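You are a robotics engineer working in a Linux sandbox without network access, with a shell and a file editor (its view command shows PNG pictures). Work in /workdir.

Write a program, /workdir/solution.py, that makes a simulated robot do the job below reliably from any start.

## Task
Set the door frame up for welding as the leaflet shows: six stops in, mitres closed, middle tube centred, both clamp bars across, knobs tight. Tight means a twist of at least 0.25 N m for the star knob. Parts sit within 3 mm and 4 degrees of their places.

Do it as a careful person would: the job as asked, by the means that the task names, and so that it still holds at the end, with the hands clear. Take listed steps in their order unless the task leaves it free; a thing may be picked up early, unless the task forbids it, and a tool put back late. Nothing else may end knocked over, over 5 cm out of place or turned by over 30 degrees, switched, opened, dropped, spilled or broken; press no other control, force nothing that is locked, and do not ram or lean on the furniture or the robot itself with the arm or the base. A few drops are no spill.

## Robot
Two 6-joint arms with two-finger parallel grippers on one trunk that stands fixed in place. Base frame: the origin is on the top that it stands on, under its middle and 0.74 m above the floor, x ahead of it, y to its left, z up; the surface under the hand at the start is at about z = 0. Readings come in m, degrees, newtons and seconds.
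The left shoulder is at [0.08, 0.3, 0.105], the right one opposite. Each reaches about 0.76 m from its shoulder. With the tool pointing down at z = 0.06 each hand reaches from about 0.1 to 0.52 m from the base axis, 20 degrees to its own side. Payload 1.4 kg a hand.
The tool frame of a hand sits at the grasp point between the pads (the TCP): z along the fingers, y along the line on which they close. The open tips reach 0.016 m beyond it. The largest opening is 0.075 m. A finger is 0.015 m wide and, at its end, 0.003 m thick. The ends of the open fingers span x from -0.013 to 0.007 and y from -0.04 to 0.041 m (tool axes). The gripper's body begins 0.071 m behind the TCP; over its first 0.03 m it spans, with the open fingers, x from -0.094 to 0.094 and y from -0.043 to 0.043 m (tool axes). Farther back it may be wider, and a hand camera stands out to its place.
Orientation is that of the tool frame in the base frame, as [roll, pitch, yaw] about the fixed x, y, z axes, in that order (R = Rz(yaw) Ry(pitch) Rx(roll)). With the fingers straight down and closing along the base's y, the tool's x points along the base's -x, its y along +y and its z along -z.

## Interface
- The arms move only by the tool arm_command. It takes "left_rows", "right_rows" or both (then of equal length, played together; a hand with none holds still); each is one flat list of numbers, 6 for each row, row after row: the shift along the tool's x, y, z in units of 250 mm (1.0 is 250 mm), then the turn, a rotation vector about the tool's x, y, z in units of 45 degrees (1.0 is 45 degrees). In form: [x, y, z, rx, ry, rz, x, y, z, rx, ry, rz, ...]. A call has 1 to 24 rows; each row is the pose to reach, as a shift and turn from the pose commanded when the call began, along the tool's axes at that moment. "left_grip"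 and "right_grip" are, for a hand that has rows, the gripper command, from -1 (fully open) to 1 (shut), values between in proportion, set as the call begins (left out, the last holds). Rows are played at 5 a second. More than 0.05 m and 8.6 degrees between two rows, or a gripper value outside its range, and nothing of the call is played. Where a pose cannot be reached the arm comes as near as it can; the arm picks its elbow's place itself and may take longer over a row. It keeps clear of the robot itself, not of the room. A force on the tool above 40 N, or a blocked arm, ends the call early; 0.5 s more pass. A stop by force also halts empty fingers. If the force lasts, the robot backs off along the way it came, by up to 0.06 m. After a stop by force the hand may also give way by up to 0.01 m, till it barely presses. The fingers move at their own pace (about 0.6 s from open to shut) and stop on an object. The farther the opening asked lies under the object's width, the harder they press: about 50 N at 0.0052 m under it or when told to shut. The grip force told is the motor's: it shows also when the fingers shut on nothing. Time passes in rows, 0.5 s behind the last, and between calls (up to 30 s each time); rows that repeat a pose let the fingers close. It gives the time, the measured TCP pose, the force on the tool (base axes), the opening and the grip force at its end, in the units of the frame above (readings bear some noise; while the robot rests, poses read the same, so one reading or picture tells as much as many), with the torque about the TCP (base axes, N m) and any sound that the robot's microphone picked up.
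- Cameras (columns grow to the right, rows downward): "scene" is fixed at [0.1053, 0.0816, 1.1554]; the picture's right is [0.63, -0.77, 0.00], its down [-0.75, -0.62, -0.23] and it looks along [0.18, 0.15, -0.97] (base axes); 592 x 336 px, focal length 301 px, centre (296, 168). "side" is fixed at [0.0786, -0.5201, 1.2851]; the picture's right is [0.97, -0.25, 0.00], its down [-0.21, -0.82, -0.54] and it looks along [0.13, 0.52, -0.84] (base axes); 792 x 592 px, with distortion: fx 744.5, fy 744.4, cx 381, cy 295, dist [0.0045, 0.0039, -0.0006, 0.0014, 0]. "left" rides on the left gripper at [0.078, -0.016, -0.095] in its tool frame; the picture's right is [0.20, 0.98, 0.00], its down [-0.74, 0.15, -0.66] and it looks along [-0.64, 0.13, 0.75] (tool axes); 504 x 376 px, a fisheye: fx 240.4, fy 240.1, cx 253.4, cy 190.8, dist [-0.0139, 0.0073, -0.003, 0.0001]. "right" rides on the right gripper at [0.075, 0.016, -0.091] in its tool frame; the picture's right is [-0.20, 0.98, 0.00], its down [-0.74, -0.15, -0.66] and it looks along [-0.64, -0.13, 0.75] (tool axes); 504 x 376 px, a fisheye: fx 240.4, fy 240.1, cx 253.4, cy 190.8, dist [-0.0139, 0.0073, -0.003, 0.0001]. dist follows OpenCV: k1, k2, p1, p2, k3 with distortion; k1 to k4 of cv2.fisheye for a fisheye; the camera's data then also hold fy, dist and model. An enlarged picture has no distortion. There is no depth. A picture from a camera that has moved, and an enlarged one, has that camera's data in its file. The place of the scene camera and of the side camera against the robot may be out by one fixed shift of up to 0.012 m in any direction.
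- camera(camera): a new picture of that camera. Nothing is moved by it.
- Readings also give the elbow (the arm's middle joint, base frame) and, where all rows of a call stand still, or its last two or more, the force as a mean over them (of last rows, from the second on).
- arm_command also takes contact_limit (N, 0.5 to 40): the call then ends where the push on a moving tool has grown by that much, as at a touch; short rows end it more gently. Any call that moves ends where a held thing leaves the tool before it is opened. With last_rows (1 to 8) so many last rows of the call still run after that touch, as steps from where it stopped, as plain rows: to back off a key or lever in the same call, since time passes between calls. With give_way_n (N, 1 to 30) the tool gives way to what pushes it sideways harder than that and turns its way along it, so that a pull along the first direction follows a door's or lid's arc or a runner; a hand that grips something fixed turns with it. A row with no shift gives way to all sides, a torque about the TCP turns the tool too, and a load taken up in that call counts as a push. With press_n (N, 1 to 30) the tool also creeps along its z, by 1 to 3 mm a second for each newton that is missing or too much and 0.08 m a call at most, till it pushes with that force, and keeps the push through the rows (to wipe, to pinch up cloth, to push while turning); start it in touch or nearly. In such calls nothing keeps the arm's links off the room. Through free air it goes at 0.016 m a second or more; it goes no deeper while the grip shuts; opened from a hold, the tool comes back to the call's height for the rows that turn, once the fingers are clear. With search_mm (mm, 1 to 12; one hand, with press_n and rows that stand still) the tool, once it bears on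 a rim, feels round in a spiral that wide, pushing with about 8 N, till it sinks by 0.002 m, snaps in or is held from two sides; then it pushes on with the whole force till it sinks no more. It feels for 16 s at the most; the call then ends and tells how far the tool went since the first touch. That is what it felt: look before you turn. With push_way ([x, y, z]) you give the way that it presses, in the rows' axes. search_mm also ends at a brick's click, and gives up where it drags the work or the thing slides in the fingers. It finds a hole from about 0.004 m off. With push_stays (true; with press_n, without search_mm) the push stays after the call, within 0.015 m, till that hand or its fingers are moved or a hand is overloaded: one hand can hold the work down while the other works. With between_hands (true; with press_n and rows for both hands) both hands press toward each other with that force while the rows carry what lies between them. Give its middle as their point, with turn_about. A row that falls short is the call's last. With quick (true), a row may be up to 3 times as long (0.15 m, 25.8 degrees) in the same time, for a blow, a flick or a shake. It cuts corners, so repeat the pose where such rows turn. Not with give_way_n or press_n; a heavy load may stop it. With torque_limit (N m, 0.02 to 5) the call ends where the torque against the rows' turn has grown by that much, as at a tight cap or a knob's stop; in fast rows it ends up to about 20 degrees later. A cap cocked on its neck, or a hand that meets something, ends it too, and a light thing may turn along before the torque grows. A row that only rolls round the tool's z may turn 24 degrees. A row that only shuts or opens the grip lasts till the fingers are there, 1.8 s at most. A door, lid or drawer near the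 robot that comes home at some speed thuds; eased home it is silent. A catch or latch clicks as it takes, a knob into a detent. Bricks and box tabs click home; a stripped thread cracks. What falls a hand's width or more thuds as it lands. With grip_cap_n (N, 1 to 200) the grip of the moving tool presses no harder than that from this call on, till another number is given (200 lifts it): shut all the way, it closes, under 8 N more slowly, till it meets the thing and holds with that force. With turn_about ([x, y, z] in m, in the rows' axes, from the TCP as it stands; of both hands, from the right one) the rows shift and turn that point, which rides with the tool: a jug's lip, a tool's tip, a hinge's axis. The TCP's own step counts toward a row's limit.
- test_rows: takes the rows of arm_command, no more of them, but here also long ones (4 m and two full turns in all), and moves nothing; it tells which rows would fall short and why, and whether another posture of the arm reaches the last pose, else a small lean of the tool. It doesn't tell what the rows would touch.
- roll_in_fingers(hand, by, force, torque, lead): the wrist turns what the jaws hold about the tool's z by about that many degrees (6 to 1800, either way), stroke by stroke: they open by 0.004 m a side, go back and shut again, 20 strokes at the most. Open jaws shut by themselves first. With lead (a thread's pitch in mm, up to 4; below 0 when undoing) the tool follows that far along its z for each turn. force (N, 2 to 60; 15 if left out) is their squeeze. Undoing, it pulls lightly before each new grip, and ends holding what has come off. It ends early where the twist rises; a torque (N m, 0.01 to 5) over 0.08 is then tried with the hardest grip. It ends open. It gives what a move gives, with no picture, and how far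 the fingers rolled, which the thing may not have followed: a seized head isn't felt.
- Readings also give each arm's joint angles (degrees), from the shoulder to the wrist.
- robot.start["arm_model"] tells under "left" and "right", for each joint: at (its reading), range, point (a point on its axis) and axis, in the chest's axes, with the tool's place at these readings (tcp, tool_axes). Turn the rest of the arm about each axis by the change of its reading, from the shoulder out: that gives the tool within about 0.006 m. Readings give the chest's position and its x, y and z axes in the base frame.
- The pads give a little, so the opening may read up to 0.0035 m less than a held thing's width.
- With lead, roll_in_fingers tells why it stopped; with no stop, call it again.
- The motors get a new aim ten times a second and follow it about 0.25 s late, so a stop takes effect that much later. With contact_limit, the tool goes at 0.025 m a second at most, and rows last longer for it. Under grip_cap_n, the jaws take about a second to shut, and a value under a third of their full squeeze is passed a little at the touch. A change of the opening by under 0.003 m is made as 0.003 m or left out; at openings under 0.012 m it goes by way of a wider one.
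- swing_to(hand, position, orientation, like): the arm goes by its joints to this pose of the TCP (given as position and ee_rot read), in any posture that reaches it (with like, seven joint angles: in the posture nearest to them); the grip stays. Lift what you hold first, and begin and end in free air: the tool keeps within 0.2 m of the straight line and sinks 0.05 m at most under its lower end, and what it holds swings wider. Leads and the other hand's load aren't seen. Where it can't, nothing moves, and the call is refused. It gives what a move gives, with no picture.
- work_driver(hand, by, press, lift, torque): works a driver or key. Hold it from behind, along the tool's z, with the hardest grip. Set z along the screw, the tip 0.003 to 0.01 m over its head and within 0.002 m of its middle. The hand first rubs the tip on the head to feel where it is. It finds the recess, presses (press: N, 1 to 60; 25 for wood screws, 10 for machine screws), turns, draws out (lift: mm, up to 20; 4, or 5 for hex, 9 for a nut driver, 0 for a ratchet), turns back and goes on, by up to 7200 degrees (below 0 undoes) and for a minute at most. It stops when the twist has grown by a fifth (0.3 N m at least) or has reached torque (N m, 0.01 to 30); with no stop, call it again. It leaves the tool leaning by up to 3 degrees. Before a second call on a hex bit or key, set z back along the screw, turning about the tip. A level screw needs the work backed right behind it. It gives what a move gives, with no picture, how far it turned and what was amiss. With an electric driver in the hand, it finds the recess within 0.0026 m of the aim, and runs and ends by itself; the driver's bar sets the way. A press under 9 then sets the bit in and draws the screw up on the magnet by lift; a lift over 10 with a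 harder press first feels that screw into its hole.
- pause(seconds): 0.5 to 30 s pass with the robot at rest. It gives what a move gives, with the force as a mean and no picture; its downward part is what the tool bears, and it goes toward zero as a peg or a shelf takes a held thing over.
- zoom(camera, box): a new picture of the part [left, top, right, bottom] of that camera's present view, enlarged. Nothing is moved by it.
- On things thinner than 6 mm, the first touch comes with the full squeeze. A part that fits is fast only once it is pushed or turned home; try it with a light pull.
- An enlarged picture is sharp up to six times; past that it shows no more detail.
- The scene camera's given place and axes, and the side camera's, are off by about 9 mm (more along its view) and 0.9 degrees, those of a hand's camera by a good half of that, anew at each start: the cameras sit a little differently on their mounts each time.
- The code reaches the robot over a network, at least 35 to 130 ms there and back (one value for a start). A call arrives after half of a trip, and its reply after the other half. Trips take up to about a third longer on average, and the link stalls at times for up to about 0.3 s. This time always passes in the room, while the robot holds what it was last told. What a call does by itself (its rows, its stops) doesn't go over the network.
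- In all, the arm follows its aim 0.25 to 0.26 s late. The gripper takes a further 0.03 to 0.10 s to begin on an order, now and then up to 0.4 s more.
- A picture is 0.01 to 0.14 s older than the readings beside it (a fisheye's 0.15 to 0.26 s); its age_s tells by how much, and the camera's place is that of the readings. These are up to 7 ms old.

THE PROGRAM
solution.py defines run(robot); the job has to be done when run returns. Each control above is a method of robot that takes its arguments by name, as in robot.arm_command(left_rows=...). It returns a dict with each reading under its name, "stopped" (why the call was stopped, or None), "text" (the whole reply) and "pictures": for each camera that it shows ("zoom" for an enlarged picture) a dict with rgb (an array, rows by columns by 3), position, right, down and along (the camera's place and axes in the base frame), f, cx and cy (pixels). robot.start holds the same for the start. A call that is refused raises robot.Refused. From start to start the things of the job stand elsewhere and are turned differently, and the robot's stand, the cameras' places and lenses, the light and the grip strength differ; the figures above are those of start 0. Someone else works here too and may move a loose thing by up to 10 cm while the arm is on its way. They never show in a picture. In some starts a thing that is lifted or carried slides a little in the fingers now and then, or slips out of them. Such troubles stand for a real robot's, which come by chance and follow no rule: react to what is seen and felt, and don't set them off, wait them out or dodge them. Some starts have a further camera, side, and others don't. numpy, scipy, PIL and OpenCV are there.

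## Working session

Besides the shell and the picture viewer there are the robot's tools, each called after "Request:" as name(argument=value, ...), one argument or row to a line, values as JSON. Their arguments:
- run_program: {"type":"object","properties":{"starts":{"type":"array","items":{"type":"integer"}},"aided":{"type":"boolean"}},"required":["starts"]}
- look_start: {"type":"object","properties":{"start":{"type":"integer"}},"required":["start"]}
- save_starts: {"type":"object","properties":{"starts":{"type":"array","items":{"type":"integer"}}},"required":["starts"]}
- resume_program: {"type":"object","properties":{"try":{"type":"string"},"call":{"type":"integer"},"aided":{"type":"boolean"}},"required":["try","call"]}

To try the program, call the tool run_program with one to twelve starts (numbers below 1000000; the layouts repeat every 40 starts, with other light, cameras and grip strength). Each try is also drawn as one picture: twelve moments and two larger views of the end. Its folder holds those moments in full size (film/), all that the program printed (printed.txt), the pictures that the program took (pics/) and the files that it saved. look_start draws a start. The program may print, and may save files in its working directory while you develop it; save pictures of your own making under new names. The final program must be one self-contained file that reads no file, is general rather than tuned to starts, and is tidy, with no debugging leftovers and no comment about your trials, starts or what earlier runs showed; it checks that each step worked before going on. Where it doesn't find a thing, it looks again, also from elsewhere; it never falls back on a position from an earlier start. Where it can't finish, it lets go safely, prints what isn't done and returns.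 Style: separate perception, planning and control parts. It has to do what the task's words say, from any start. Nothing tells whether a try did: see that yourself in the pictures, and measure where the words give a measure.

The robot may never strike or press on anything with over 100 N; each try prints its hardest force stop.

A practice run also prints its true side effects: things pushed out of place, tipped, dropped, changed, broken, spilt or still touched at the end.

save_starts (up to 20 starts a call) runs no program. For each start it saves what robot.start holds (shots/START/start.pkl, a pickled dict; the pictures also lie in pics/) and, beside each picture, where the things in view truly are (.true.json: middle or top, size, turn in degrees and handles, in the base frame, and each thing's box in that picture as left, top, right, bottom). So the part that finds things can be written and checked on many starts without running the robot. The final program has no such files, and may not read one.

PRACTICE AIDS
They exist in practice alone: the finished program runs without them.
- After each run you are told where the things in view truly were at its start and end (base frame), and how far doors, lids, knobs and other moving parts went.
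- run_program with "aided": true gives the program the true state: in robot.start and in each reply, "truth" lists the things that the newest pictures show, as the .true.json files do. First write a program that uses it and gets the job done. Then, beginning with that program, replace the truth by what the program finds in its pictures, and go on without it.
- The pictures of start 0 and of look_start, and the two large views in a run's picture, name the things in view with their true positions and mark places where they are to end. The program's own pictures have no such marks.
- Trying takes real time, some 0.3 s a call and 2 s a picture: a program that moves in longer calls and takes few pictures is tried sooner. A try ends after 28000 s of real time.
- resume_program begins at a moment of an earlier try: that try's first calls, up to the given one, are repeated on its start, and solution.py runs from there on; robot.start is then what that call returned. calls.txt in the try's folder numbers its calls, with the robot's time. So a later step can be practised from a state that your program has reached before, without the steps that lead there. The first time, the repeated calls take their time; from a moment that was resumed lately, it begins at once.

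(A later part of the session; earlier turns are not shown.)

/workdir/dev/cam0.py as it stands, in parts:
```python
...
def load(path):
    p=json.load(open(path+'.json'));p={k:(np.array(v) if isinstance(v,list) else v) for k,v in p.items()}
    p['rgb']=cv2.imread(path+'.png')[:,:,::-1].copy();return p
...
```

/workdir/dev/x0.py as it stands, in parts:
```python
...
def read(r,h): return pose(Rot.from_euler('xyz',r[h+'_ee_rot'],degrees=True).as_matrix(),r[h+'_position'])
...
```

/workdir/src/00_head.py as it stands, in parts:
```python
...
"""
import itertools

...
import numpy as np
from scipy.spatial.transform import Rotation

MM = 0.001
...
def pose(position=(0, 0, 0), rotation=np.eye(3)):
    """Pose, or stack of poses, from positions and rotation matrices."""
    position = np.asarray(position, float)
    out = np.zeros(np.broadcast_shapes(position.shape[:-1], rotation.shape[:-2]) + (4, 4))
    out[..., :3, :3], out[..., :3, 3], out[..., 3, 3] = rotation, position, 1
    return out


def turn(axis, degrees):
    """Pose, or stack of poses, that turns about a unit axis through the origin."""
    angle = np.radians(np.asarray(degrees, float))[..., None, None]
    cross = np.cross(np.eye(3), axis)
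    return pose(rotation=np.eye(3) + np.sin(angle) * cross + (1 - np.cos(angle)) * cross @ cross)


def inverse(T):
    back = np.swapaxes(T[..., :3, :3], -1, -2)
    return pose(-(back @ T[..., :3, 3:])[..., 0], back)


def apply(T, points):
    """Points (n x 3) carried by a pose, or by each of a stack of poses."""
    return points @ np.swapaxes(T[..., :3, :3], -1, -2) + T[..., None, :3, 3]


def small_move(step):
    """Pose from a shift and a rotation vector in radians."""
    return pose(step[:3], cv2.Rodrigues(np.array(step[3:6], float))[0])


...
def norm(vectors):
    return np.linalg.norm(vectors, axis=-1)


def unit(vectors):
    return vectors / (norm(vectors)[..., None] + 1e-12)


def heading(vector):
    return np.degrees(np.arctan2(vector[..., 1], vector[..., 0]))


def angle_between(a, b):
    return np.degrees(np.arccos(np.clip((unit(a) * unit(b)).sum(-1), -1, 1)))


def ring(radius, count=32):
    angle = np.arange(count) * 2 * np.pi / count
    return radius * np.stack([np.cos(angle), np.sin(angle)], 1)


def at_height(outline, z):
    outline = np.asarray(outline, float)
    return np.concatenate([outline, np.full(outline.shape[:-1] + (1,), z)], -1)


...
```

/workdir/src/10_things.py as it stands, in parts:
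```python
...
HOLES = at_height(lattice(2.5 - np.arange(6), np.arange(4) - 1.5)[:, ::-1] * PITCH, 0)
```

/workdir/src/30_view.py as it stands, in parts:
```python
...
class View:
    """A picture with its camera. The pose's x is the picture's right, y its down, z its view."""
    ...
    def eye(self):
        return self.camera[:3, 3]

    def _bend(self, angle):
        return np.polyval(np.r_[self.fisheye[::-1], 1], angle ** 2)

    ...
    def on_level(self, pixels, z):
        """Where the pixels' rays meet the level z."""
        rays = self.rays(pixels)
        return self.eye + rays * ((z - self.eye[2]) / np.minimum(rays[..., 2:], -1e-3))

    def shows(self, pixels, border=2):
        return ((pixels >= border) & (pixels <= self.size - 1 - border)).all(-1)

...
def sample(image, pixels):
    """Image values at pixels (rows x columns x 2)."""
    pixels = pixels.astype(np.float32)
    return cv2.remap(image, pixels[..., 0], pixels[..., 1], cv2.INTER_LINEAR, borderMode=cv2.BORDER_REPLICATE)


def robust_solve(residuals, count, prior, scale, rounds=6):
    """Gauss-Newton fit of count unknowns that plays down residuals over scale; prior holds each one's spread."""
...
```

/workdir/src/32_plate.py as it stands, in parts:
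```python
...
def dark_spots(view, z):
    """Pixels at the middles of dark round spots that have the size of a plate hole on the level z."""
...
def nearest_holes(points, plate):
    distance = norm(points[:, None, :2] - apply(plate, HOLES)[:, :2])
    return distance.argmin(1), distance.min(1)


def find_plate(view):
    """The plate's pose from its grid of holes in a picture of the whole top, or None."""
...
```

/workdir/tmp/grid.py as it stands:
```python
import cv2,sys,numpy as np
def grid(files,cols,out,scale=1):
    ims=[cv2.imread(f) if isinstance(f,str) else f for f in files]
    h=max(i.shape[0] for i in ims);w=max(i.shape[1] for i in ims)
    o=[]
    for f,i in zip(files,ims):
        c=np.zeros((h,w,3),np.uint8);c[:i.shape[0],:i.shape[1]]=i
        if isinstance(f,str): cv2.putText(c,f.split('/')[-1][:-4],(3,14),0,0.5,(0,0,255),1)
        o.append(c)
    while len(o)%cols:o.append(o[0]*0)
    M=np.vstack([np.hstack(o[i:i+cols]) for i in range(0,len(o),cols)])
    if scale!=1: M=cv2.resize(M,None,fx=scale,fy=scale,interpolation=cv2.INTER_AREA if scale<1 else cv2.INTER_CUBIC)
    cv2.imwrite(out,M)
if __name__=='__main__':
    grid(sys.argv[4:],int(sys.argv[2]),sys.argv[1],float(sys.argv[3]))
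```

View /workdir/tmp/a.png

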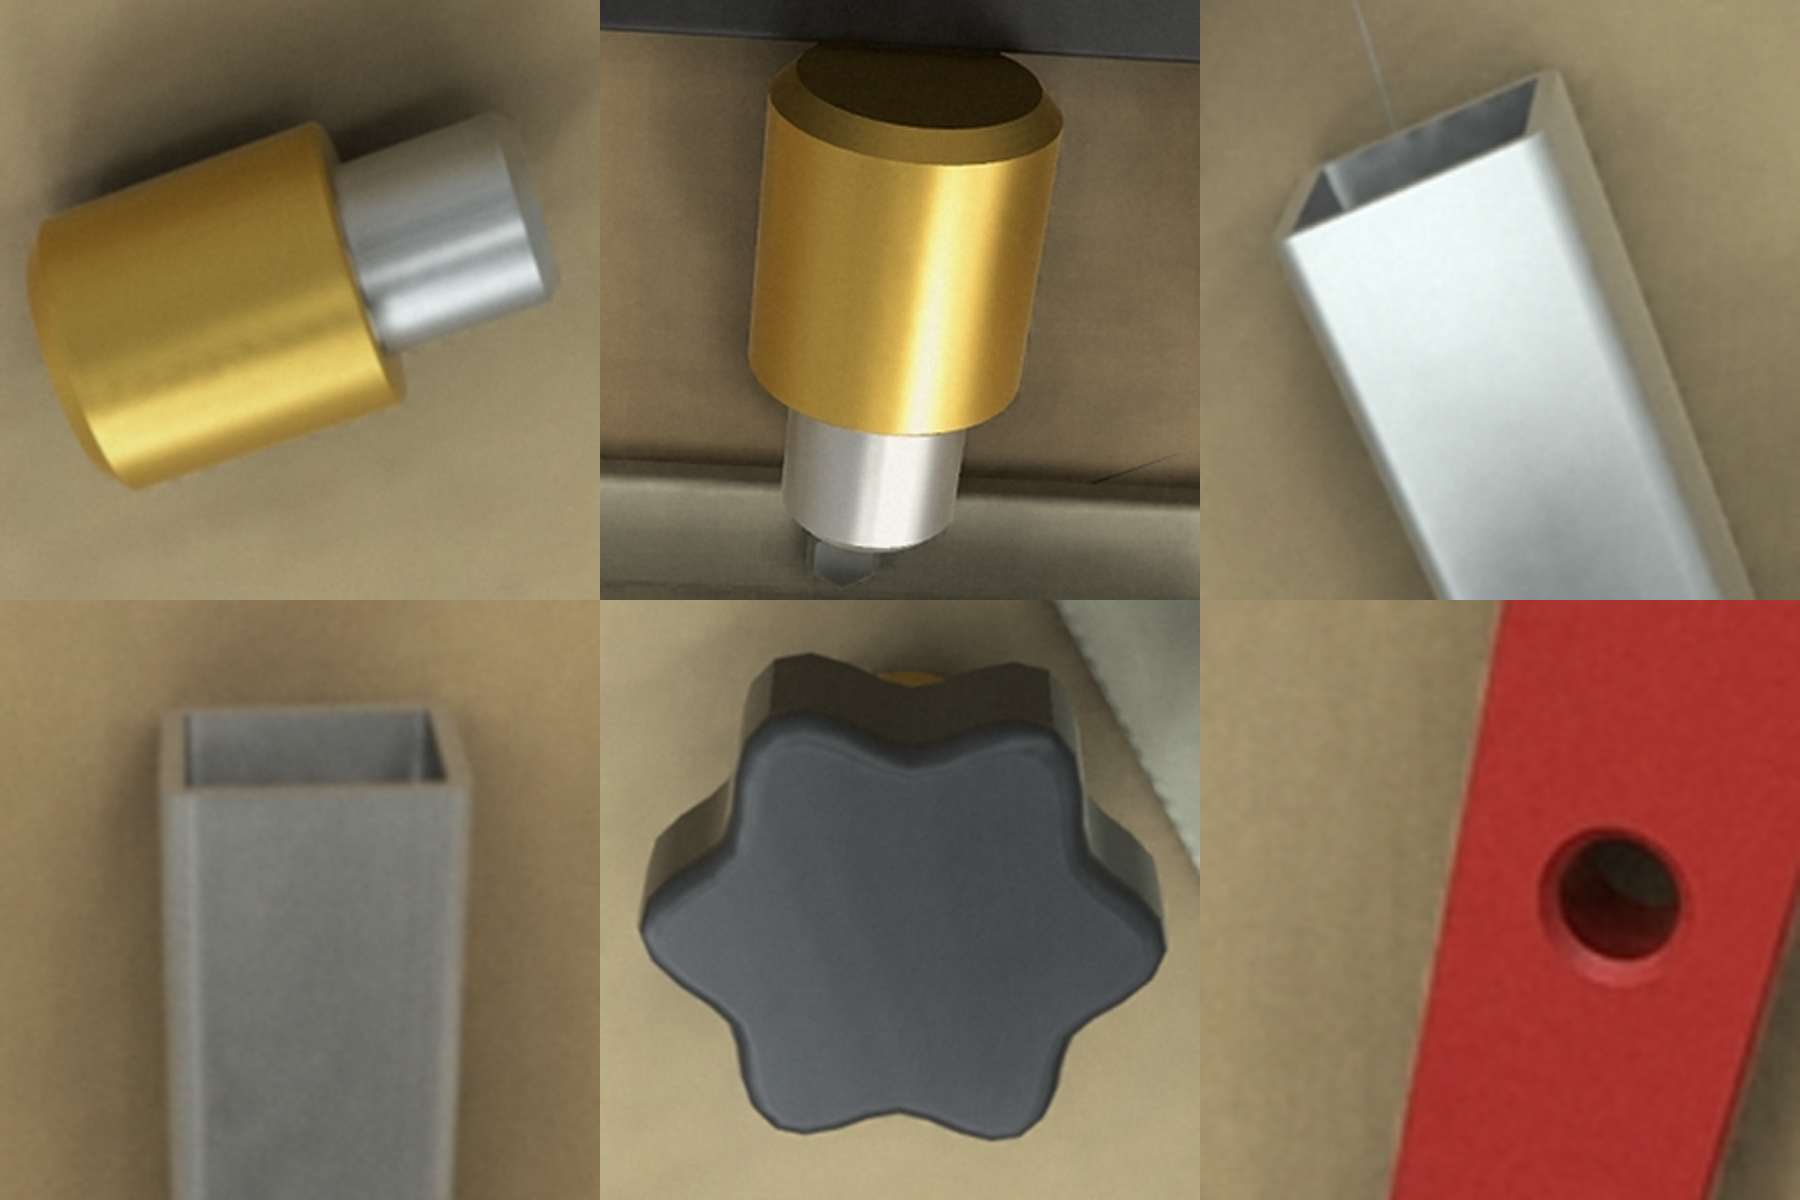

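```bash
cd /workdir && python3 - <<'EOF'
import re
s=open('src/00_head.py').read()
s=s.replace("from scipy.spatial.transform import Rotation","from scipy.ndimage import gaussian_filter1d, grey_dilation\nfrom scipy.spatial import ConvexHull\nfrom scipy.spatial.transform import Rotation")
open('src/00_head.py','w').write(s)
EOF
cat > src/05_shape.py <<'EOF'
def oblong(x_from, x_to, y_from, y_to):
    return np.array([[x_from, y_from], [x_to, y_from], [x_to, y_to], [x_from, y_to]], float)


class Solid:
    """The convex hull of some points."""

    def __init__(self, points):
        hull = ConvexHull(points.reshape(-1, 3))
        self.corners = hull.points[hull.vertices]
        self.low, self.high = hull.min_bound, hull.max_bound
        box = np.c_[np.r_[-np.eye(3), np.eye(3)], np.r_[self.low, -self.high]]
        self.planes = np.unique(np.r_[hull.equations, box].round(6), axis=0)

    def distance(self, points):
        """How far points lie outside, at least; negative inside."""
        return (points @ self.planes[:, :3].T + self.planes[:, 3]).max(-1)

    def hides(self, eye, points):
        """Whether the sight lines to the points cut through more than the skin."""
        ways = unit(eye - points)
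        outside = points @ self.planes[:, :3].T + self.planes[:, 3]
        slope = ways @ self.planes[:, :3].T + 1e-9
        enter = np.where(slope < 0, -outside / slope, 0).max(1)
        leave = np.where(slope > 0, -outside / slope, 1e3).min(1)
        return np.minimum(leave, norm(eye - points)) - np.maximum(enter, 0) > 2.5 * MM


def loft(*levels):
    """Outlines (anticlockwise; clockwise for a hole), each with its height, in millimetres."""
    return np.array([at_height(outline, z) for outline, z in levels]) * MM


def edge_marks(rings):
    """Marks along the edges of a loft: for each its place, its direction and the two faces' normals."""
    following = np.roll(rings, -1, 1)
    sides = unit(np.cross(following[:-1] - rings[1:], following[1:] - rings[:-1]))
    faces = np.concatenate([[0 * sides[0] - Z], sides, [0 * sides[0] + Z]])
    level_edges = np.stack([rings, following, faces[:-1], faces[1:]], 2)
    upright_edges = np.stack([rings[:-1], rings[1:], np.roll(sides, 1, 1), sides], 2)
    marks = []
    for start, end, one, other in np.concatenate([level_edges, upright_edges]).reshape(-1, 4, 3):
        count = int(np.clip(norm(end - start) / (2 * MM), 1, 20))
        marks += [[start + (end - start) * (i + 0.5) / count, unit(end - start), one, other] for i in range(count)]
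    return np.array(marks)


class Shape:
    """A rigid thing made of lofts, with holes that only show as edges."""

    def __init__(self, *lofts, holes=()):
        self.solids = [Solid(rings) for rings in lofts]
        self.marks = np.concatenate([edge_marks(rings) for rings in [*lofts, *holes]])
        self.corners = np.concatenate([solid.corners for solid in self.solids])
        self.reach = norm(self.corners).max()

    def edges_seen_from(self, eye):
        """The marks on outlines and on sharp creases that face an eye."""
        facing = (self.marks[:, 2:] * unit(eye - self.marks[:, :1])).sum(-1)
        outline = facing.prod(1) < 0
        crease = (facing > 0.15).all(1) & (angle_between(self.marks[:, 2], self.marks[:, 3]) > 35)
        return self.marks[outline | crease, :2]


class Body:
    """A shape at a pose."""

    def __init__(self, shape, at):
        self.shape, self.pose = shape, at

    @property
    def position(self):
        return self.pose[:3, 3]

    @property
    def corners(self):
        return apply(self.pose, self.shape.corners)

    def hides(self, eye, points):
        local = apply(inverse(self.pose), np.r_[[eye], points])
        return np.any([solid.hides(local[0], local[1:]) for solid in self.shape.solids], 0)

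    def distance(self, points, limit):
        """How far points lie outside, up to a limit."""
        local = apply(inverse(self.pose), points)
        out = np.full(len(points), limit)
        for solid in self.shape.solids:
            near = ((local > solid.low - limit) & (local < solid.high + limit)).all(1)
            out[near] = np.minimum(out[near], solid.distance(local[near]))
        return out


EOF
cat > src/31_fit.py <<'EOF'
# ---- fitting shapes to edges

def visible_marks(body, view, others):
    """Places and directions of the body's edge marks that a view should show."""
    marks = body.shape.edges_seen_from(apply(inverse(body.pose), view.eye[None])[0])
    points, ways = apply(body.pose, marks[:, 0]), marks[:, 1] @ body.pose[:3, :3].T
    keep = view.shows(view.pixels(points), 4) & (angle_between(np.cross(ways, points - view.eye), 0 * X) > 0)
    for other in [body, *others]:
        if keep.any():
            keep[keep] = ~other.hides(view.eye, points[keep])
    return points[keep], ways[keep]


def edges_across(view, points, ways, reach):
    """Looks for edges on lines across marks. Returns the lines' directions, and offsets and strengths along them."""
    pixels = view.pixels(points)
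    along = unit(view.pixels(points + 0.1 * MM * ways) - pixels)
    across = along[:, ::-1] * [1, -1]
    offsets = np.arange(-reach - 1.0, reach + 2)
    lines = pixels[:, None] + offsets[:, None] * across[:, None]
    left, middle, right = (sample(view.tones, lines + side * along[:, None]) for side in (-1.5, 0, 1.5))
    slope = norm(np.gradient(left + middle + right, axis=1)) / 3
    before, here, after = slope[:, :-2], slope[:, 1:-1], slope[:, 2:]
    clean = np.maximum(here - norm(right - left)[:, 1:-1] / 3, 0)
    strength = clean ** 2 / (clean ** 2 + 0.025 ** 2) * (here > before) * (here >= after) * view.shows(lines[:, 1:-1])
    exact = offsets[1:-1] + np.clip(0.5 * (before - after) / np.minimum(before + after - 2 * here, -1e-9), -0.5, 0.5)
    return across, exact, strength


def fit_body(body, views, spread, others=(), axes=np.eye(3), search=True):
    """Moves a body until its edges lie on those in the views.

    spread holds how far it may be out (m and degrees) along and about the given axes.
    Returns the pose and the share of the visible edge marks that found an edge.
    """
    spread = np.r_[spread[:3], np.radians(spread[3:])]
    frame = pose(body.position, axes)
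    start, moved, x = inverse(frame) @ body.pose, Body(body.shape, body.pose), np.zeros(6)
    for stage in ('wide', 'near', 'fine') if search else ('near', 'fine'):
        seen = [(view, *visible_marks(moved, view, others)) for view in views]
        seen = [entry for entry in seen if len(entry[1])]
        if sum(len(points) for _, points, _ in seen) < 12:
            return body.pose, 0.0
        nudged = [frame @ small_move((x + step) * spread) @ start @ inverse(moved.pose) for step in 0.01 * np.eye(6)]
        shifts = [(view.pixels(apply(np.array(nudged), points)) - view.pixels(points)) / 0.01 for view, points, _ in seen]
        swing = np.median(np.sqrt((np.concatenate(shifts, 1) ** 2).sum((0, 2)) / 2))
        reach = int(np.clip(3.5 * swing, 8, 120)) if stage == 'wide' else 8
        across, offsets, strength = map(np.concatenate, zip(*(edges_across(*entry, reach) for entry in seen)))
        J = (np.concatenate(shifts, 1) * across).sum(-1).T
        if stage == 'wide':
            x = x + best_guess(J, strength, swing)
        else:
            step, share = snap(J, offsets, strength, x, (3, 2, 1.5) if stage == 'near' else (1.5, 1.2, 1, 1))
            x = x + step
        moved.pose = frame @ small_move(x * spread) @ start
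    return moved.pose, share


def best_guess(J, strength, swing):
    """Random search, narrowing in, for the move that lays most marks on edges."""
    rng, reach = np.random.default_rng(0), strength.shape[1] // 2
    few = slice(None, None, 1 + len(J) // 250)
    J, strength = J[few], strength[few]
    guesses, scatter = np.zeros((1, 6)), 1.3
    for count in (4000, 1500, 1000, 600):
        blur = max(0.22 * scatter * swing, 1.2)
        steps = np.arange(-int(2 * blur), int(2 * blur) + 1)
        near = grey_dilation(strength, structure=-(steps[None] / (2 * blur)) ** 2)
        guesses = np.r_[guesses, guesses[rng.integers(len(guesses), size=count)] + scatter * rng.normal(size=(count, 6))]
        places = np.clip((guesses @ J.T).round().astype(int) + reach, 0, 2 * reach)
        score = near[np.arange(len(J)), places].mean(1) - 0.004 * (guesses ** 2).sum(1)
        guesses, scatter = guesses[np.argsort(-score)[:count // 60]], scatter / 3
    return guesses[0]


def snap(J, offsets, strength, x, blurs):
    """Pulls each mark to the edges near it, by least squares. Returns the move and the share of marks on an edge."""
    step = np.zeros(6)
    for blur in np.repeat(blurs, 3):
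        pull = strength * np.exp(-0.5 * ((offsets - (J @ step)[:, None]) / blur) ** 2)
        total = pull.sum(1)
        weight = total / (total + 0.3) / (blur ** 2 * 4)
        aim = (pull * offsets).sum(1) / (total + 1e-9)
        step = np.linalg.solve(J.T @ (J * weight[:, None]) + np.eye(6), J.T @ (weight * aim) - x)
    return step, (strength * (abs(offsets - (J @ step)[:, None]) < 1.5)).max(1).mean()


EOF
python3 - <<'EOF'
s=open('/workdir/src/30_view.py').read()
s=s.replace("""    def _bend(self""","""    @functools.cached_property
    def tones(self):
        \"\"\"Brightness and two colour differences, against the picture's usual brightness.\"\"\"
        rgb = cv2.GaussianBlur(self.rgb.astype(np.float32), (0, 0), 0.8) / (np.median(self.rgb) + 10)
        return (rgb @ np.array([[1, 3, 2], [1, -3, 2], [1, 0, -4]]) / 3).astype(np.float32)

    def _bend(self""")
open('/workdir/src/30_view.py','w').write(s)
s=open('/workdir/src/00_head.py').read()
s=s.replace("import itertools","import functools\nimport itertools")
open('/workdir/src/00_head.py','w').write(s)
EOF
cat > dev/lib.py <<'EOF'
import glob,sys,pickle
sys.path.insert(0,'/workdir/tmp')
from grid import grid
for _f in sorted(glob.glob('/workdir/src/*.py')): exec(compile(open(_f).read(),_f,'exec'))
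np.set_printoptions(linewidth=200,suppress=True,precision=2)
def overlay(view,bodies,others=(),k=1,crop=True,col=(0,0,255),size=500):
    im=view.rgb[:,:,::-1].copy();P=[view.pixels(visible_marks(b,view,[o for o in others if o is not b])[0]) for b in bodies]
    P=np.concatenate(P);lo=np.zeros(2)
    if crop and len(P):
        c=(P.min(0)+P.max(0))/2;r=np.ptp(P,axis=0).max()/2+12;lo=c-r;k=size/(2*r)
        im=cv2.warpAffine(im,np.array([[k,0,-lo[0]*k],[0,k,-lo[1]*k]]),(size,size),flags=cv2.INTER_CUBIC)
    elif k!=1: im=cv2.warpAffine(im,np.array([[k,0,0],[0,k,0.]]),tuple(int(v*k) for v in view.size),flags=cv2.INTER_CUBIC)
    for p in (P-lo)*k: cv2.circle(im,tuple((p*16).round().astype(int).tolist()),12,col,-1,cv2.LINE_AA,4)
    return im
def label(im,t):
    cv2.putText(im,t,(3,14),0,0.5,(0,0,0),3);cv2.putText(im,t,(3,14),0,0.5,(255,255,255),1);return im
EOF
cat > dev/dims.py <<'EOF'
exec(open('/workdir/dev/lib.py').read())
def stop(peg=15,pr=8,c1=1.5,c2=2.5,c3=.5):
    return Shape(loft((ring(pr-c1),-20.5),(ring(pr),-20.5+c1),(ring(pr),-20.5+peg)),loft((ring(12),-20.5+peg),(ring(12),20.5-c2),(ring(12-c2),20.5)))
def tube(L,m=20,c=1.0):
    def o(i): return np.array([[-L/2+m-i*m/20,-10+i],[L/2-m+i*m/20,-10+i],[L/2-i*m/20,10-i],[-L/2+i*m/20,10-i]])
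    return Shape(loft((o(c),-10),(o(0),c-10),(o(0),10-c),(o(c),10)))
def bar(r=4.75,c=1,e=.5):
    return Shape(loft((oblong(-60,60,-12,12),-6),(oblong(-60,60,-12,12),6)),holes=[loft((ring(r+c,16)[::-1],-6),(ring(r,16)[::-1],c-6),(ring(r,16)[::-1],6-c),(ring(r+c,16)[::-1],6))])
def knob(a=2.2,t=13,c=1.3,hub=9):
    s=ring(1,48)*(20-a+a*np.cos(np.arange(48)*np.pi/4))[:,None]
    return Shape(loft((ring(hub),-14.5),(ring(hub),14.5-t)),loft((s,14.5-t),(s,14.5-c),(s*(1-c/19),14.5)))
def cases():
    for f in sorted(glob.glob('/workdir/runs/01[23]_*/d.pkl')):
        D=pickle.load(open(f,'rb'))
        for c in D['close']: yield f,c
def initial(c,shape):
    t=c['t'];n=t['name'];P=pose(t['centre'])@turn(Z,t['yaw']);v=View(c['pic'],c['cam'])
    if 'stop' in n:
        if t['centre'][2]>.015: C=[pose([*t['centre'][:2],.0205])]
        else: C=[pose([*t['centre'][:2],.012])@turn(Z,a)@turn(Y,90) for a in range(0,360,20)]
    elif 'knob' in n: C=[pose([*t['centre'][:2],.0145])@turn(Z,t['yaw']+a) for a in (0,30)]
    elif 'bar' in n: C=[P@turn(Z,90)]
    else: C=[P,P@turn(Z,180)]
    R=[fit_body(Body(shape,p),[v],[4*MM,4*MM,2*MM,.5,.5,8 if len(C)>2 else 3]) for p in C]
    i=np.argmax([r[1] for r in R]);return v,R[i][0],R[i][1],i
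if __name__=='__main__':
    import time
    S={'round stop':stop(),'long frame tube':tube(224),'short frame tube':tube(124),'middle tube':tube(84,0),'clamp bar':bar(),'star knob':knob()}
    out={k:[] for k in S};t0=time.time()
    for f,c in cases():
        n=c['t']['name'];v,P,s,i=initial(c,S[n]);out[n].append((v,P,s,i,c))
    print(time.time()-t0)
    for n,L in out.items():
        print(n,np.array([l[2] for l in L]),[int(l[3]) for l in L]);E=np.array([l[1][:3,3]-l[4]['t']['centre'] for l in L])*1e3;print(np.median(E,0),E.std(0))
    pickle.dump({n:[(l[4],l[1],l[2]) for l in L] for n,L in out.items()},open('/workdir/tmp/fits.pkl','wb'))
    ims=[]
    for n,L in out.items():
        L.sort(key=lambda l:l[2])
        for l in (L[0],L[len(L)//4],L[-1]): ims.append(label(overlay(l[0],[Body(S[n],l[1])],size=420),'%.2f'%l[2]))
    grid(ims,6,'/workdir/tmp/a.png')
EOF
python3 dev/dims.py
```

```text
4.842140197753906
round stop [0.09 0.64 0.7  0.   0.08 0.25 0.08 0.65 0.11 0.59 0.64 0.65 0.72 0.66 0.44 0.57 0.55 0.3  0.08 0.1  0.64 0.65 0.61 0.12 0.67 0.45 0.63 0.61 0.62 0.61 0.69 0.76 0.66] [0, 0, 5, 0, 0, 0, 0, 14, 0, 0, 0, 0, 0, 0, 0, 0, 0, 4, 0, 0, 0, 0, 0, 0, 4, 0, 0, 0, 0, 0, 0, 5, 0]
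[6.18 0.56 1.43] [5.27 3.96 1.8 ]
long frame tube [0.44 0.91 0.66 0.83 0.11 0.35 0.72 0.47 0.73 0.41 0.93 0.87 0.38 0.39 0.38 0.78] [0, 1, 1, 1, 0, 0, 1, 0, 1, 0, 1, 1, 1, 0, 0, 1]
[-1.84  1.24  0.01] [7.76 6.28 1.68]
short frame tube [0.75 0.17 0.78 0.49 0.7  0.6  0.3  0.8  0.74 0.34 0.54 0.33 0.27] [1, 0, 1, 1, 1, 1, 0, 1, 1, 0, 0, 0, 0]
[-0.48 -0.67  0.88] [7.79 5.22 1.98]
middle tube [0.57 0.44 0.4  0.61 0.32 0.76 0.26 0.18] [1, 0, 0, 1, 0, 0, 0, 0]
[0.26 1.16 1.02] [5.26 3.77 1.78]
clamp bar [0.89 0.87 0.34 0.92 0.73 0.16 0.74 0.9  0.88 0.39 0.84 0.57 0.79 0.77 0.79 0.84] [0, 0, 0, 0, 0, 0, 0, 0, 0, 0, 0, 0, 0, 0, 0, 0]
[ 4.14 -5.86 -1.14] [5.27 7.97 1.5 ]
star knob [0.62 0.56 0.07 0.56 0.11 0.59 0.61 0.08 0.12 0.55 0.56 0.5  0.05 0.57 0.44] [0, 0, 0, 0, 1, 0, 0, 0, 0, 0, 0, 0, 1, 0, 0]
[ 4.44 -3.79  0.25] [3.51 6.93 0.84]
```

View /workdir/tmp/a.png

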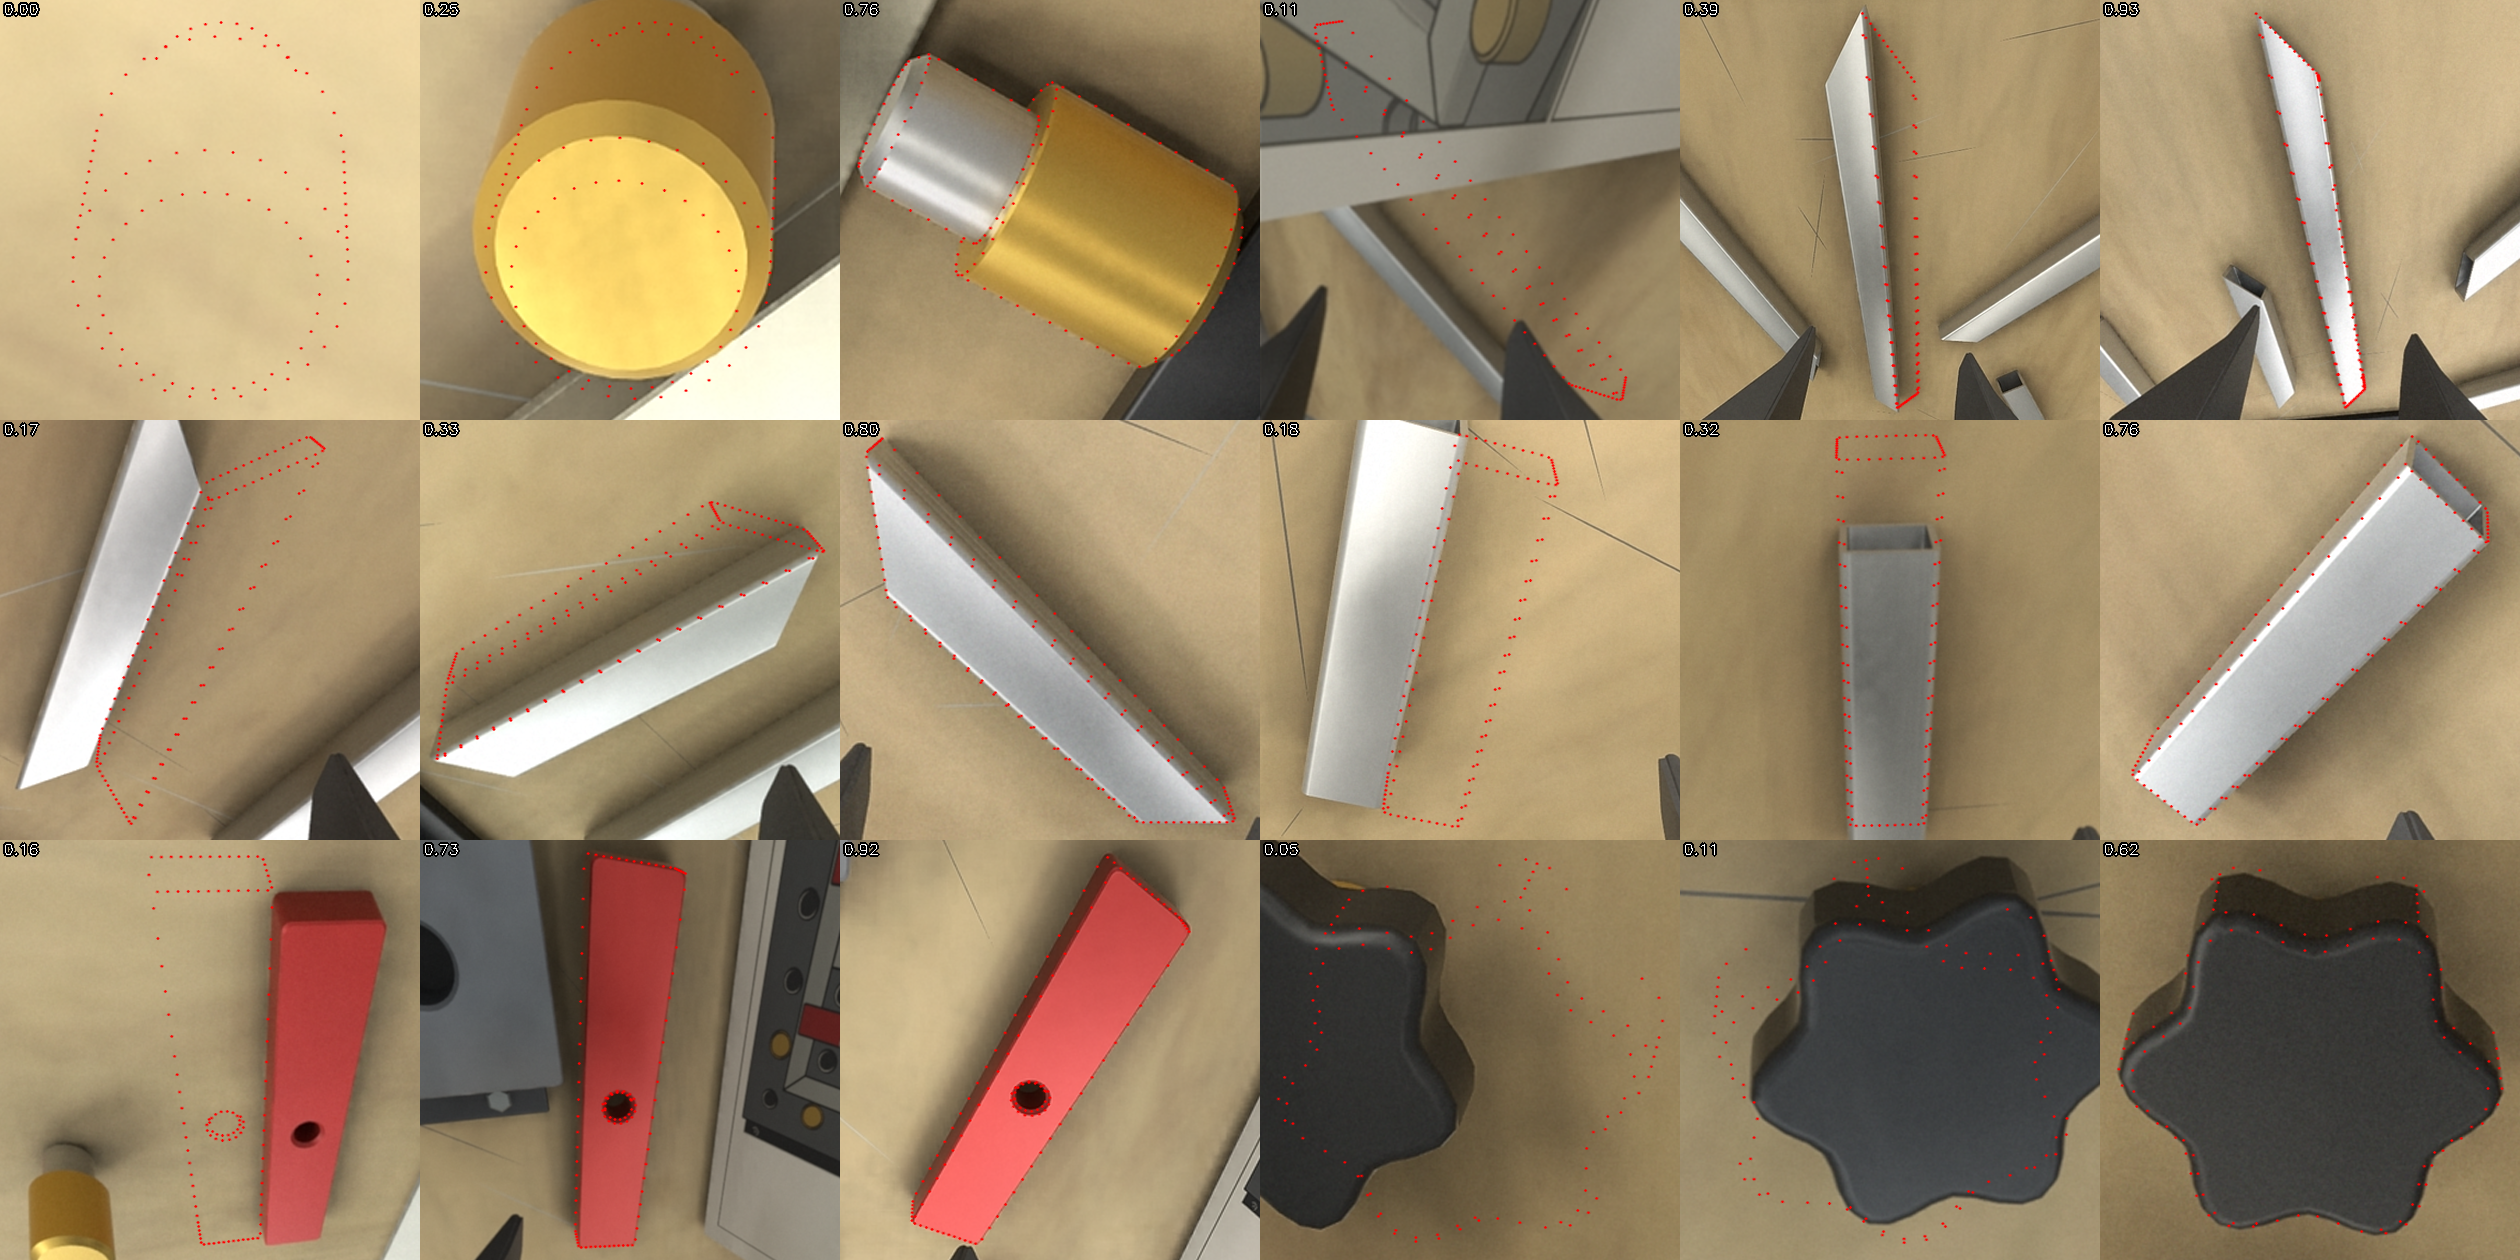

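```bash
cd /workdir && python3 - <<'EOF'
s=open('dev/dims.py').read()
s=s.replace("R=[fit_body(Body(shape,p),[v],[4*MM,4*MM,2*MM,.5,.5,8 if len(C)>2 else 3]) for p in C]\n    i=np.argmax([r[1] for r in R]);return v,R[i][0],R[i][1],i",
"O=[(0,0),(14,0),(-14,0),(0,14),(0,-14),(14,14),(14,-14),(-14,14),(-14,-14),(0,26),(0,-26),(26,0)]\n    R=[fit_body(Body(shape,pose([o[0]*MM,o[1]*MM,0])@p),[v],[4*MM,4*MM,3*MM,.7,.7,8 if len(C)>2 else 3]) for p in C for o in O]\n    i=np.argmax([r[1] for r in R]);return v,R[i][0],R[i][1],i//len(O)")
s=s.replace("out[n].append((v,P,s,i,c))","out[n].append((v,P,s,i,c));c['f']=f;print(f[-14:-6],c['h'],n[:9],np.array(c['t']['centre'][:2]),(P[:3,3]-c['t']['centre'])*1e3,'%.2f'%s,file=log)").replace("t0=time.time()","t0=time.time();log=open('/workdir/tmp/log.txt','w')")
open('dev/dims.py','w').write(s)
EOF
python3 dev/dims.py | head -3; head -64 tmp/log.txt; for f in runs/01[23]*/o.txt; do tail -1 $f | cut -c1-260; done
```

```text
50.171332597732544
round stop [0.14 0.65 0.72 0.02 0.68 0.69 0.66 0.65 0.63 0.6  0.64 0.65 0.71 0.67 0.6  0.57 0.56 0.64 0.58 0.65 0.66 0.66 0.62 0.67 0.69 0.61 0.62 0.61 0.63 0.62 0.7  0.79 0.68] [0, 0, 5, 0, 0, 0, 0, 14, 0, 0, 0, 0, 0, 0, 0, 0, 0, 13, 0, 0, 0, 0, 0, 0, 5, 0, 0, 0, 0, 0, 0, 4, 0]
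[ 7.07 -0.27  2.43] [7.91 6.91 1.88]
2_start1 left round sto [0.18 0.12] [ 10.36 -15.05   1.09] 0.14
2_start1 left short fra [0.33 0.32] [12.35  0.93 -0.  ] 0.75
2_start1 left long fram [0.39 0.38] [14.7   2.75  0.6 ] 0.78
2_start1 left long fram [0.47 0.41] [6.96 4.1  0.29] 0.91
2_start1 left middle tu [0.23 0.48] [12.2  16.01 -4.65] 0.65
2_start1 right round sto [ 0.38 -0.38] [ 4.66 -5.32  1.36] 0.65
2_start1 right star knob [ 0.45 -0.35] [ 4.66 -6.53  0.17] 0.63
2_start1 right star knob [ 0.52 -0.34] [ 6.03 -7.1  -0.98] 0.58
2_start1 right clamp bar [ 0.43 -0.26] [ 5.5  -6.26 -2.  ] 0.89
2_start1 right clamp bar [ 0.45 -0.16] [ 4.66 -6.32 -0.22] 0.88
2_start1 right round sto [ 0.32 -0.15] [8.27 0.44 2.44] 0.72
_start28 left short fra [0.31 0.03] [-13.78  -9.03   0.71] 0.72
_start28 left long fram [0.4 0.1] [-11.34  -8.18  -2.92] 0.67
_start28 left long fram [0.5  0.12] [-12.38 -11.66  -2.88] 0.84
_start28 left middle tu [0.25 0.18] [-11.65  -2.     3.81] 0.64
_start28 right round sto [ 0.27 -0.69] [-17.58  -0.47   1.1 ] 0.02
_start28 right clamp bar [ 0.56 -0.55] [-13.61  -9.22  -4.07] 0.39
_start28 right star knob [ 0.43 -0.54] [-23.38  -7.23  -2.96] 0.62
_start28 right round sto [ 0.05 -0.52] [-13.93  -1.91   7.88] 0.68
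_start28 right round sto [ 0.23 -0.51] [-15.63  -0.75   4.39] 0.69
_start28 right round sto [ 0.12 -0.48] [ -8.26 -13.59   6.16] 0.66
_start28 right clamp bar [ 0.5  -0.45] [-7.56 -5.58 -1.84] 0.92
_start28 right short fra [ 0.15 -0.08] [-10.73  -3.03   7.12] 0.79
_start10 left star knob [0.27 0.06] [4.52 8.29 0.47] 0.58
_start10 left clamp bar [0.47 0.08] [ 1.73 15.76  0.39] 0.74
_start10 left short fra [0.33 0.51] [-15.94  14.16   3.07] 0.70
_start10 left long fram [0.56 0.52] [-3.94 30.82 -2.25] 0.25
_start10 left long fram [0.4  0.56] [-18.53  16.94   4.9 ] 0.69
_start10 left middle tu [0.38 0.74] [-15.05  14.17   6.07] 0.50
_start10 right round sto [ 0.26 -0.15] [8.74 8.74 0.24] 0.65
_start10 right star knob [ 0.42 -0.12] [ 6.75 14.23 -0.91] 0.62
_start10 right round sto [ 0.56 -0.12] [ 8.75 19.5   0.96] 0.63
_start10 right round sto [ 0.13 -0.07] [7.07 3.91 1.45] 0.60
_start10 right round sto [ 0.21 -0.04] [4.23 6.45 1.06] 0.64
_start10 right clamp bar [ 0.54 -0.04] [ 5.83 20.3  -0.52] 0.81
_start12 left round sto [0.21 0.01] [ 9.77 -2.17  1.63] 0.65
_start12 left short fra [0.32 0.21] [12.36 -5.1  -1.4 ] 0.74
_start12 left long fram [0.52 0.24] [13.48 -9.59  2.34] 0.73
_start12 left long fram [0.43 0.26] [15.26 -5.96  3.84] 0.76
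_start12 right star knob [ 0.26 -0.43] [ 0.82 -6.9  -1.22] 0.61
_start12 right clamp bar [ 0.49 -0.37] [ 2.27 -9.29 -2.25] 0.83
_start12 right clamp bar [ 0.52 -0.27] [ 5.86 -9.88 -0.89] 0.90
_start12 right round sto [ 0.3  -0.25] [ 5.47 -4.18  1.21] 0.71
_start12 right star knob [ 0.5 -0.2] [ 7.75 -8.58 -0.63] 0.62
_start12 right round sto [ 0.18 -0.13] [ 7.15 -0.27  2.97] 0.67
_start12 right middle tu [ 0.18 -0.07] [8.24 2.72 3.64] 0.67
_start13 left round sto [0.46 0.03] [ 0.98 10.18  3.25] 0.60
_start13 left round sto [0.09 0.07] [-1.59  2.71  4.55] 0.57
_start13 left round sto [0.18 0.09] [-2.92  3.76  4.  ] 0.56
_start13 left clamp bar [0.51 0.2 ] [-3.61 13.3  -0.07] 0.88
_start13 left short fra [0.15 0.47] [-11.78   7.94   1.42] 0.71
_start13 left short fra [0.3 0.5] [-14.17  12.09   0.91] 0.70
_start13 left long fram [0.4  0.57] [-13.94  13.51   2.17] 0.72
_start13 left long fram [0.53 0.62] [-13.83  16.22   1.51] 0.73
_start13 left middle tu [0.17 0.64] [-19.45  12.28   0.66] 0.59
_start13 right star knob [ 0.41 -0.26] [15.52 11.83 -2.67] 0.51
_start13 right round sto [ 0.24 -0.16] [11.22  7.08  3.04] 0.64
_start13 right round sto [ 0.34 -0.16] [10.64 11.2   0.5 ] 0.58
_start13 right star knob [ 0.47 -0.07] [ 6.   14.62 -2.49] 0.56
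_start13 right clamp bar [ 0.57 -0.06] [ 5.96 18.58 -3.07] 0.89
_start13 right round sto [ 0.39 -0.04] [ 5.89 13.73  1.47] 0.65
_start25 left middle tu [0.51 0.05] [-3.55  2.77  2.47] 0.75
_start25 left short fra [0.2  0.12] [-5.31 -2.69  1.65] 0.81
_start25 left short fra [0.33 0.12] [-0.87 -0.18  1.62] 0.76
[356.97  48.64  26.  ] -0.5782557973256041 1.4278943121498862 [(array([ 1.11,  0.77, -0.08, -1.91,  2.52, -3.02]), array([-1.59, -2.13, -8.11])), (array([-0.21,  0.91, -0.22, -0.78,  1.6 ,  1.14]), array([-1.73, -1.29, -5.61]))]
[ 331.12 -258.79   26.  ] -0.5741524028266324 1.6969219588089774 [(array([ 1.02,  1.53,  0.4 ,  1.74, -0.37, -0.11]), array([-7.  , -0.25, -1.58])), (array([-0.56,  1.37,  0.45,  2.37,  1.15, -0.14]), array([-0.76,  6.69, -3.64]))]
[344.7  262.11  26.  ] 2.25863273645368 0.8013051907495705 [(array([-2.02, -0.05,  0.73,  0.98,  1.67,  2.15]), array([-2.64, -1.23, -0.45])), (array([ 2.72,  0.24, -0.09, -3.2 ,  1.55,  2.25]), array([  2.79,   2.06, -10.67]))]
[358.14 -55.6   26.  ] -0.7983585173484262 1.0217749882611984 [(array([ 1.2 , -0.29,  0.27, -3.04,  0.81,  0.84]), array([ 12.59,  -4.01, -12.46])), (array([-1.6 ,  0.39,  0.09, -0.77, -1.31, -1.81]), array([ 4.68,  2.49, -7.41]))]
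[345.39 260.3   26.  ] 1.9097718599710214 0.9824708878043733 [(array([-1.16,  0.08,  0.59,  1.16,  1.07, -1.21]), array([-2.38, -0.52,  3.08])), (array([ 1.83,  1.41, -0.69, -3.  , -0.12, -0.42]), array([ 3.39,  3.76, -8.5 ]))]
[ 347.87 -149.39   26.  ] 0.4501830013833227 1.1974241715991423 [(array([-1.66,  0.29,  0.24,  2.48, -1.93,  0.08]), array([-2.73,  0.26, -8.3 ])), (array([ 0.47,  0.11,  1.02, -0.77,  1.02, -0.58]), array([-1.83,  2.89,  1.18]))]
[363.16 246.17  26.  ] -0.5466879757913651 0.7246220552825862 [(array([ 1.17,  0.25, -0.53, -2.91,  0.59, -1.5 ]), array([ 2.17,  0.38, -3.62])), (array([ 0.26,  0.85, -0.08, -2.02,  2.49, -1.34]), array([-4.08,  5.07, -7.14]))]
[ 362.9  -151.27   26.  ] -0.9148368375458451 1.311571857871197 [(array([ 0.17,  1.04,  0.49, -4.6 , -0.55, -1.5 ]), array([ -4.24,  -1.4 , -13.19])), (array([-1.36,  0.21,  0.18, -2.6 , -1.59,  1.01]), array([ 4.7 ,  5.96, -5.71]))]
```

```bash
cd /workdir && cat >> src/30_view.py <<'EOF'
def stitch(whole, tiles, scale):
    """One large picture from enlarged tiles of a camera's picture, evened out in brightness."""
    size = np.array(whole['rgb'].shape[1::-1]) * scale
    big = dict(whole, f=whole['f'] * scale, cx=whole['cx'] * scale, cy=whole['cy'] * scale)
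    coarse = cv2.resize(whole['rgb'], tuple(size))
    big['rgb'] = coarse.copy()
    for tile in tiles:
        ratio = big['f'] / tile['f']
        move = np.array([[ratio, 0, big['cx'] - 0.5 - ratio * (tile['cx'] - 0.5)],
                         [0, ratio, big['cy'] - 0.5 - ratio * (tile['cy'] - 0.5)]])
        placed = cv2.warpAffine(tile['rgb'], move, tuple(size), borderMode=cv2.BORDER_REPLICATE)
        covered = cv2.warpAffine(np.ones(tile['rgb'].shape[:2], np.uint8), move, tuple(size), flags=cv2.INTER_NEAREST) > 0
        gain = coarse[covered].mean(0) / placed[covered].mean(0)
        big['rgb'][covered] = np.minimum(placed[covered] * gain, 255)
    return big


EOF
cat > dev/reg.py <<'EOF'
exec(open('/workdir/dev/dims.py').read().split("if __name__")[0])
S={'round stop':stop(),'long frame tube':tube(224),'short frame tube':tube(124),'middle tube':tube(84,0),'clamp bar':bar(),'star knob':knob()}
def truth_pose(t):
    n=t['name'];P=pose(t['centre'])@turn(Z,t['yaw'])
    if 'stop' in n: return pose([*t['centre'][:2],.0205]) if t['centre'][2]>.015 else None
    if 'knob' in n: return pose([*t['centre'][:2],.0145])@turn(Z,t['yaw'])
    if 'bar' in n: return P@turn(Z,90)
    return P if 'middle' in n else P@turn(Z,180)
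R={}
for f in sorted(glob.glob('/workdir/runs/01[23]_*/d.pkl')):
    D=pickle.load(open(f,'rb'));v=View(stitch(*D['scene'],3))
    T=[(t,truth_pose(t)) for t in D['truth2'] if 'leaflet' not in t['name']];T=[x for x in T if x[1] is not None]
    for it in range(3):
        F=[fit_body(Body(S[t['name']],P),[v],[(10 if it==0 else 2)*MM]*2+[1e-5,.01,.01,1.5]) for t,P in T]
        px=v.pixels(np.array([p[:3,3] for p,s in F]));W=np.array([P[:3,3] for t,P in T]);c0=v.camera
        def m(x):
            v.camera=c0@small_move(x);return (v.pixels(W)-px).ravel()
        x,r=robust_solve(m,6,[.012]*3+[.02]*3,.6,rounds=10)
    pl=find_plate(v)
    pts=v.on_level(dark_spots(v,.026),.026);h,d=nearest_holes(pts,pl);g=d<.004
    L=apply(inverse(pl),pts[g]);sc=(L[:,:2]*HOLES[h[g],:2]).sum()/(HOLES[h[g],:2]**2).sum()
    print(f[-14:-6],'res',np.median(abs(r)).round(2),'cam',(v.eye-v.given[:3,3])*1e3,'plate',pl[:3,3]*1e3,heading(pl[:3,0]).round(2),'top',(26+(sc-1)*(v.eye[2]-.026)*1e3).round(1),'cal',D['plate'][:2,3]*1e3,heading(D['plate'][:3,0]).round(2),np.array([s for p,s in F]).round(1))
    R[f]=(pl,v.camera)
pickle.dump(R,open('/workdir/tmp/reg.pkl','wb'))
EOF
python3 dev/reg.py
```

```text
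2_start1 res 0.26 cam [  9.99  -2.51 -25.06] plate [349.26  50.31  26.  ] 0.02 top 23.2 cal [356.97  48.64] -0.58 [0.8 0.7 0.7 0.5 0.7 0.8 0.8 0.8 0.7 0.7 1.  0.9 0.8 0.9]
_start28 res 0.89 cam [ 1.87 -4.23  0.59] plate [ 348.85 -271.31   26.  ] -0.22 top 27.5 cal [ 331.12 -258.79] -0.57 [0.1 0.2 0.1 0.3 0.1 0.1 0.5 0.5 0.5 0.5 0.3 0.4 0.3 0.1 0.1]
_start10 res 0.21 cam [-9.03  0.58  2.81] plate [349.09 250.09  26.  ] -0.0 top 23.2 cal [344.7  262.11] 2.26 [0.7 0.5 0.6 0.7 0.8 0.8 0.8 0.8 0.7 0.8 0.9 0.9 0.8 0.9]
_start12 res 0.16 cam [ -5.1    4.57 -11.75] plate [348.92 -50.55  26.  ] 0.0 top 22.5 cal [358.14 -55.6 ] -0.8 [0.8 0.7 0.7 0.8 0.7 0.8 0.9 0.9 0.9 0.8 1.  0.9 0.9 0.9]
_start13 res 0.22 cam [-11.39   0.66   6.75] plate [349.01 249.68  26.  ] -0.05 top 22.6 cal [345.39 260.3 ] 1.91 [0.7 0.7 0.7 0.7 0.7 0.9 0.8 0.8 0.7 0.8 0.8 0.9 0.9 0.9]
_start25 res 0.22 cam [ 2.54 -0.24 11.74] plate [ 349.31 -149.71   26.  ] 0.03 top 23.4 cal [ 347.87 -149.39] 0.45 [0.6 0.8 0.8 0.8 0.8 0.8 0.8 0.8 0.8 0.8 0.9 0.9 1.  0.9 0.9]
3_start5 res 0.17 cam [ 7.45  2.72 -2.8 ] plate [349.3  249.05  26.  ] 0.02 top 22.9 cal [363.16 246.17] -0.55 [0.6 0.7 0.6 0.8 0.8 0.8 0.9 0.7 0.7 0.8 1.  1.  0.8 0.8]
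3_start9 res 0.2 cam [  0.77   8.36 -16.11] plate [ 349.32 -151.07   26.  ] -0.01 top 22.9 cal [ 362.9  -151.27] -0.91 [0.7 0.8 0.7 0.7 0.7 0.8 0.8 0.8 0.8 0.8 1.  1.  1.  0.8]
```

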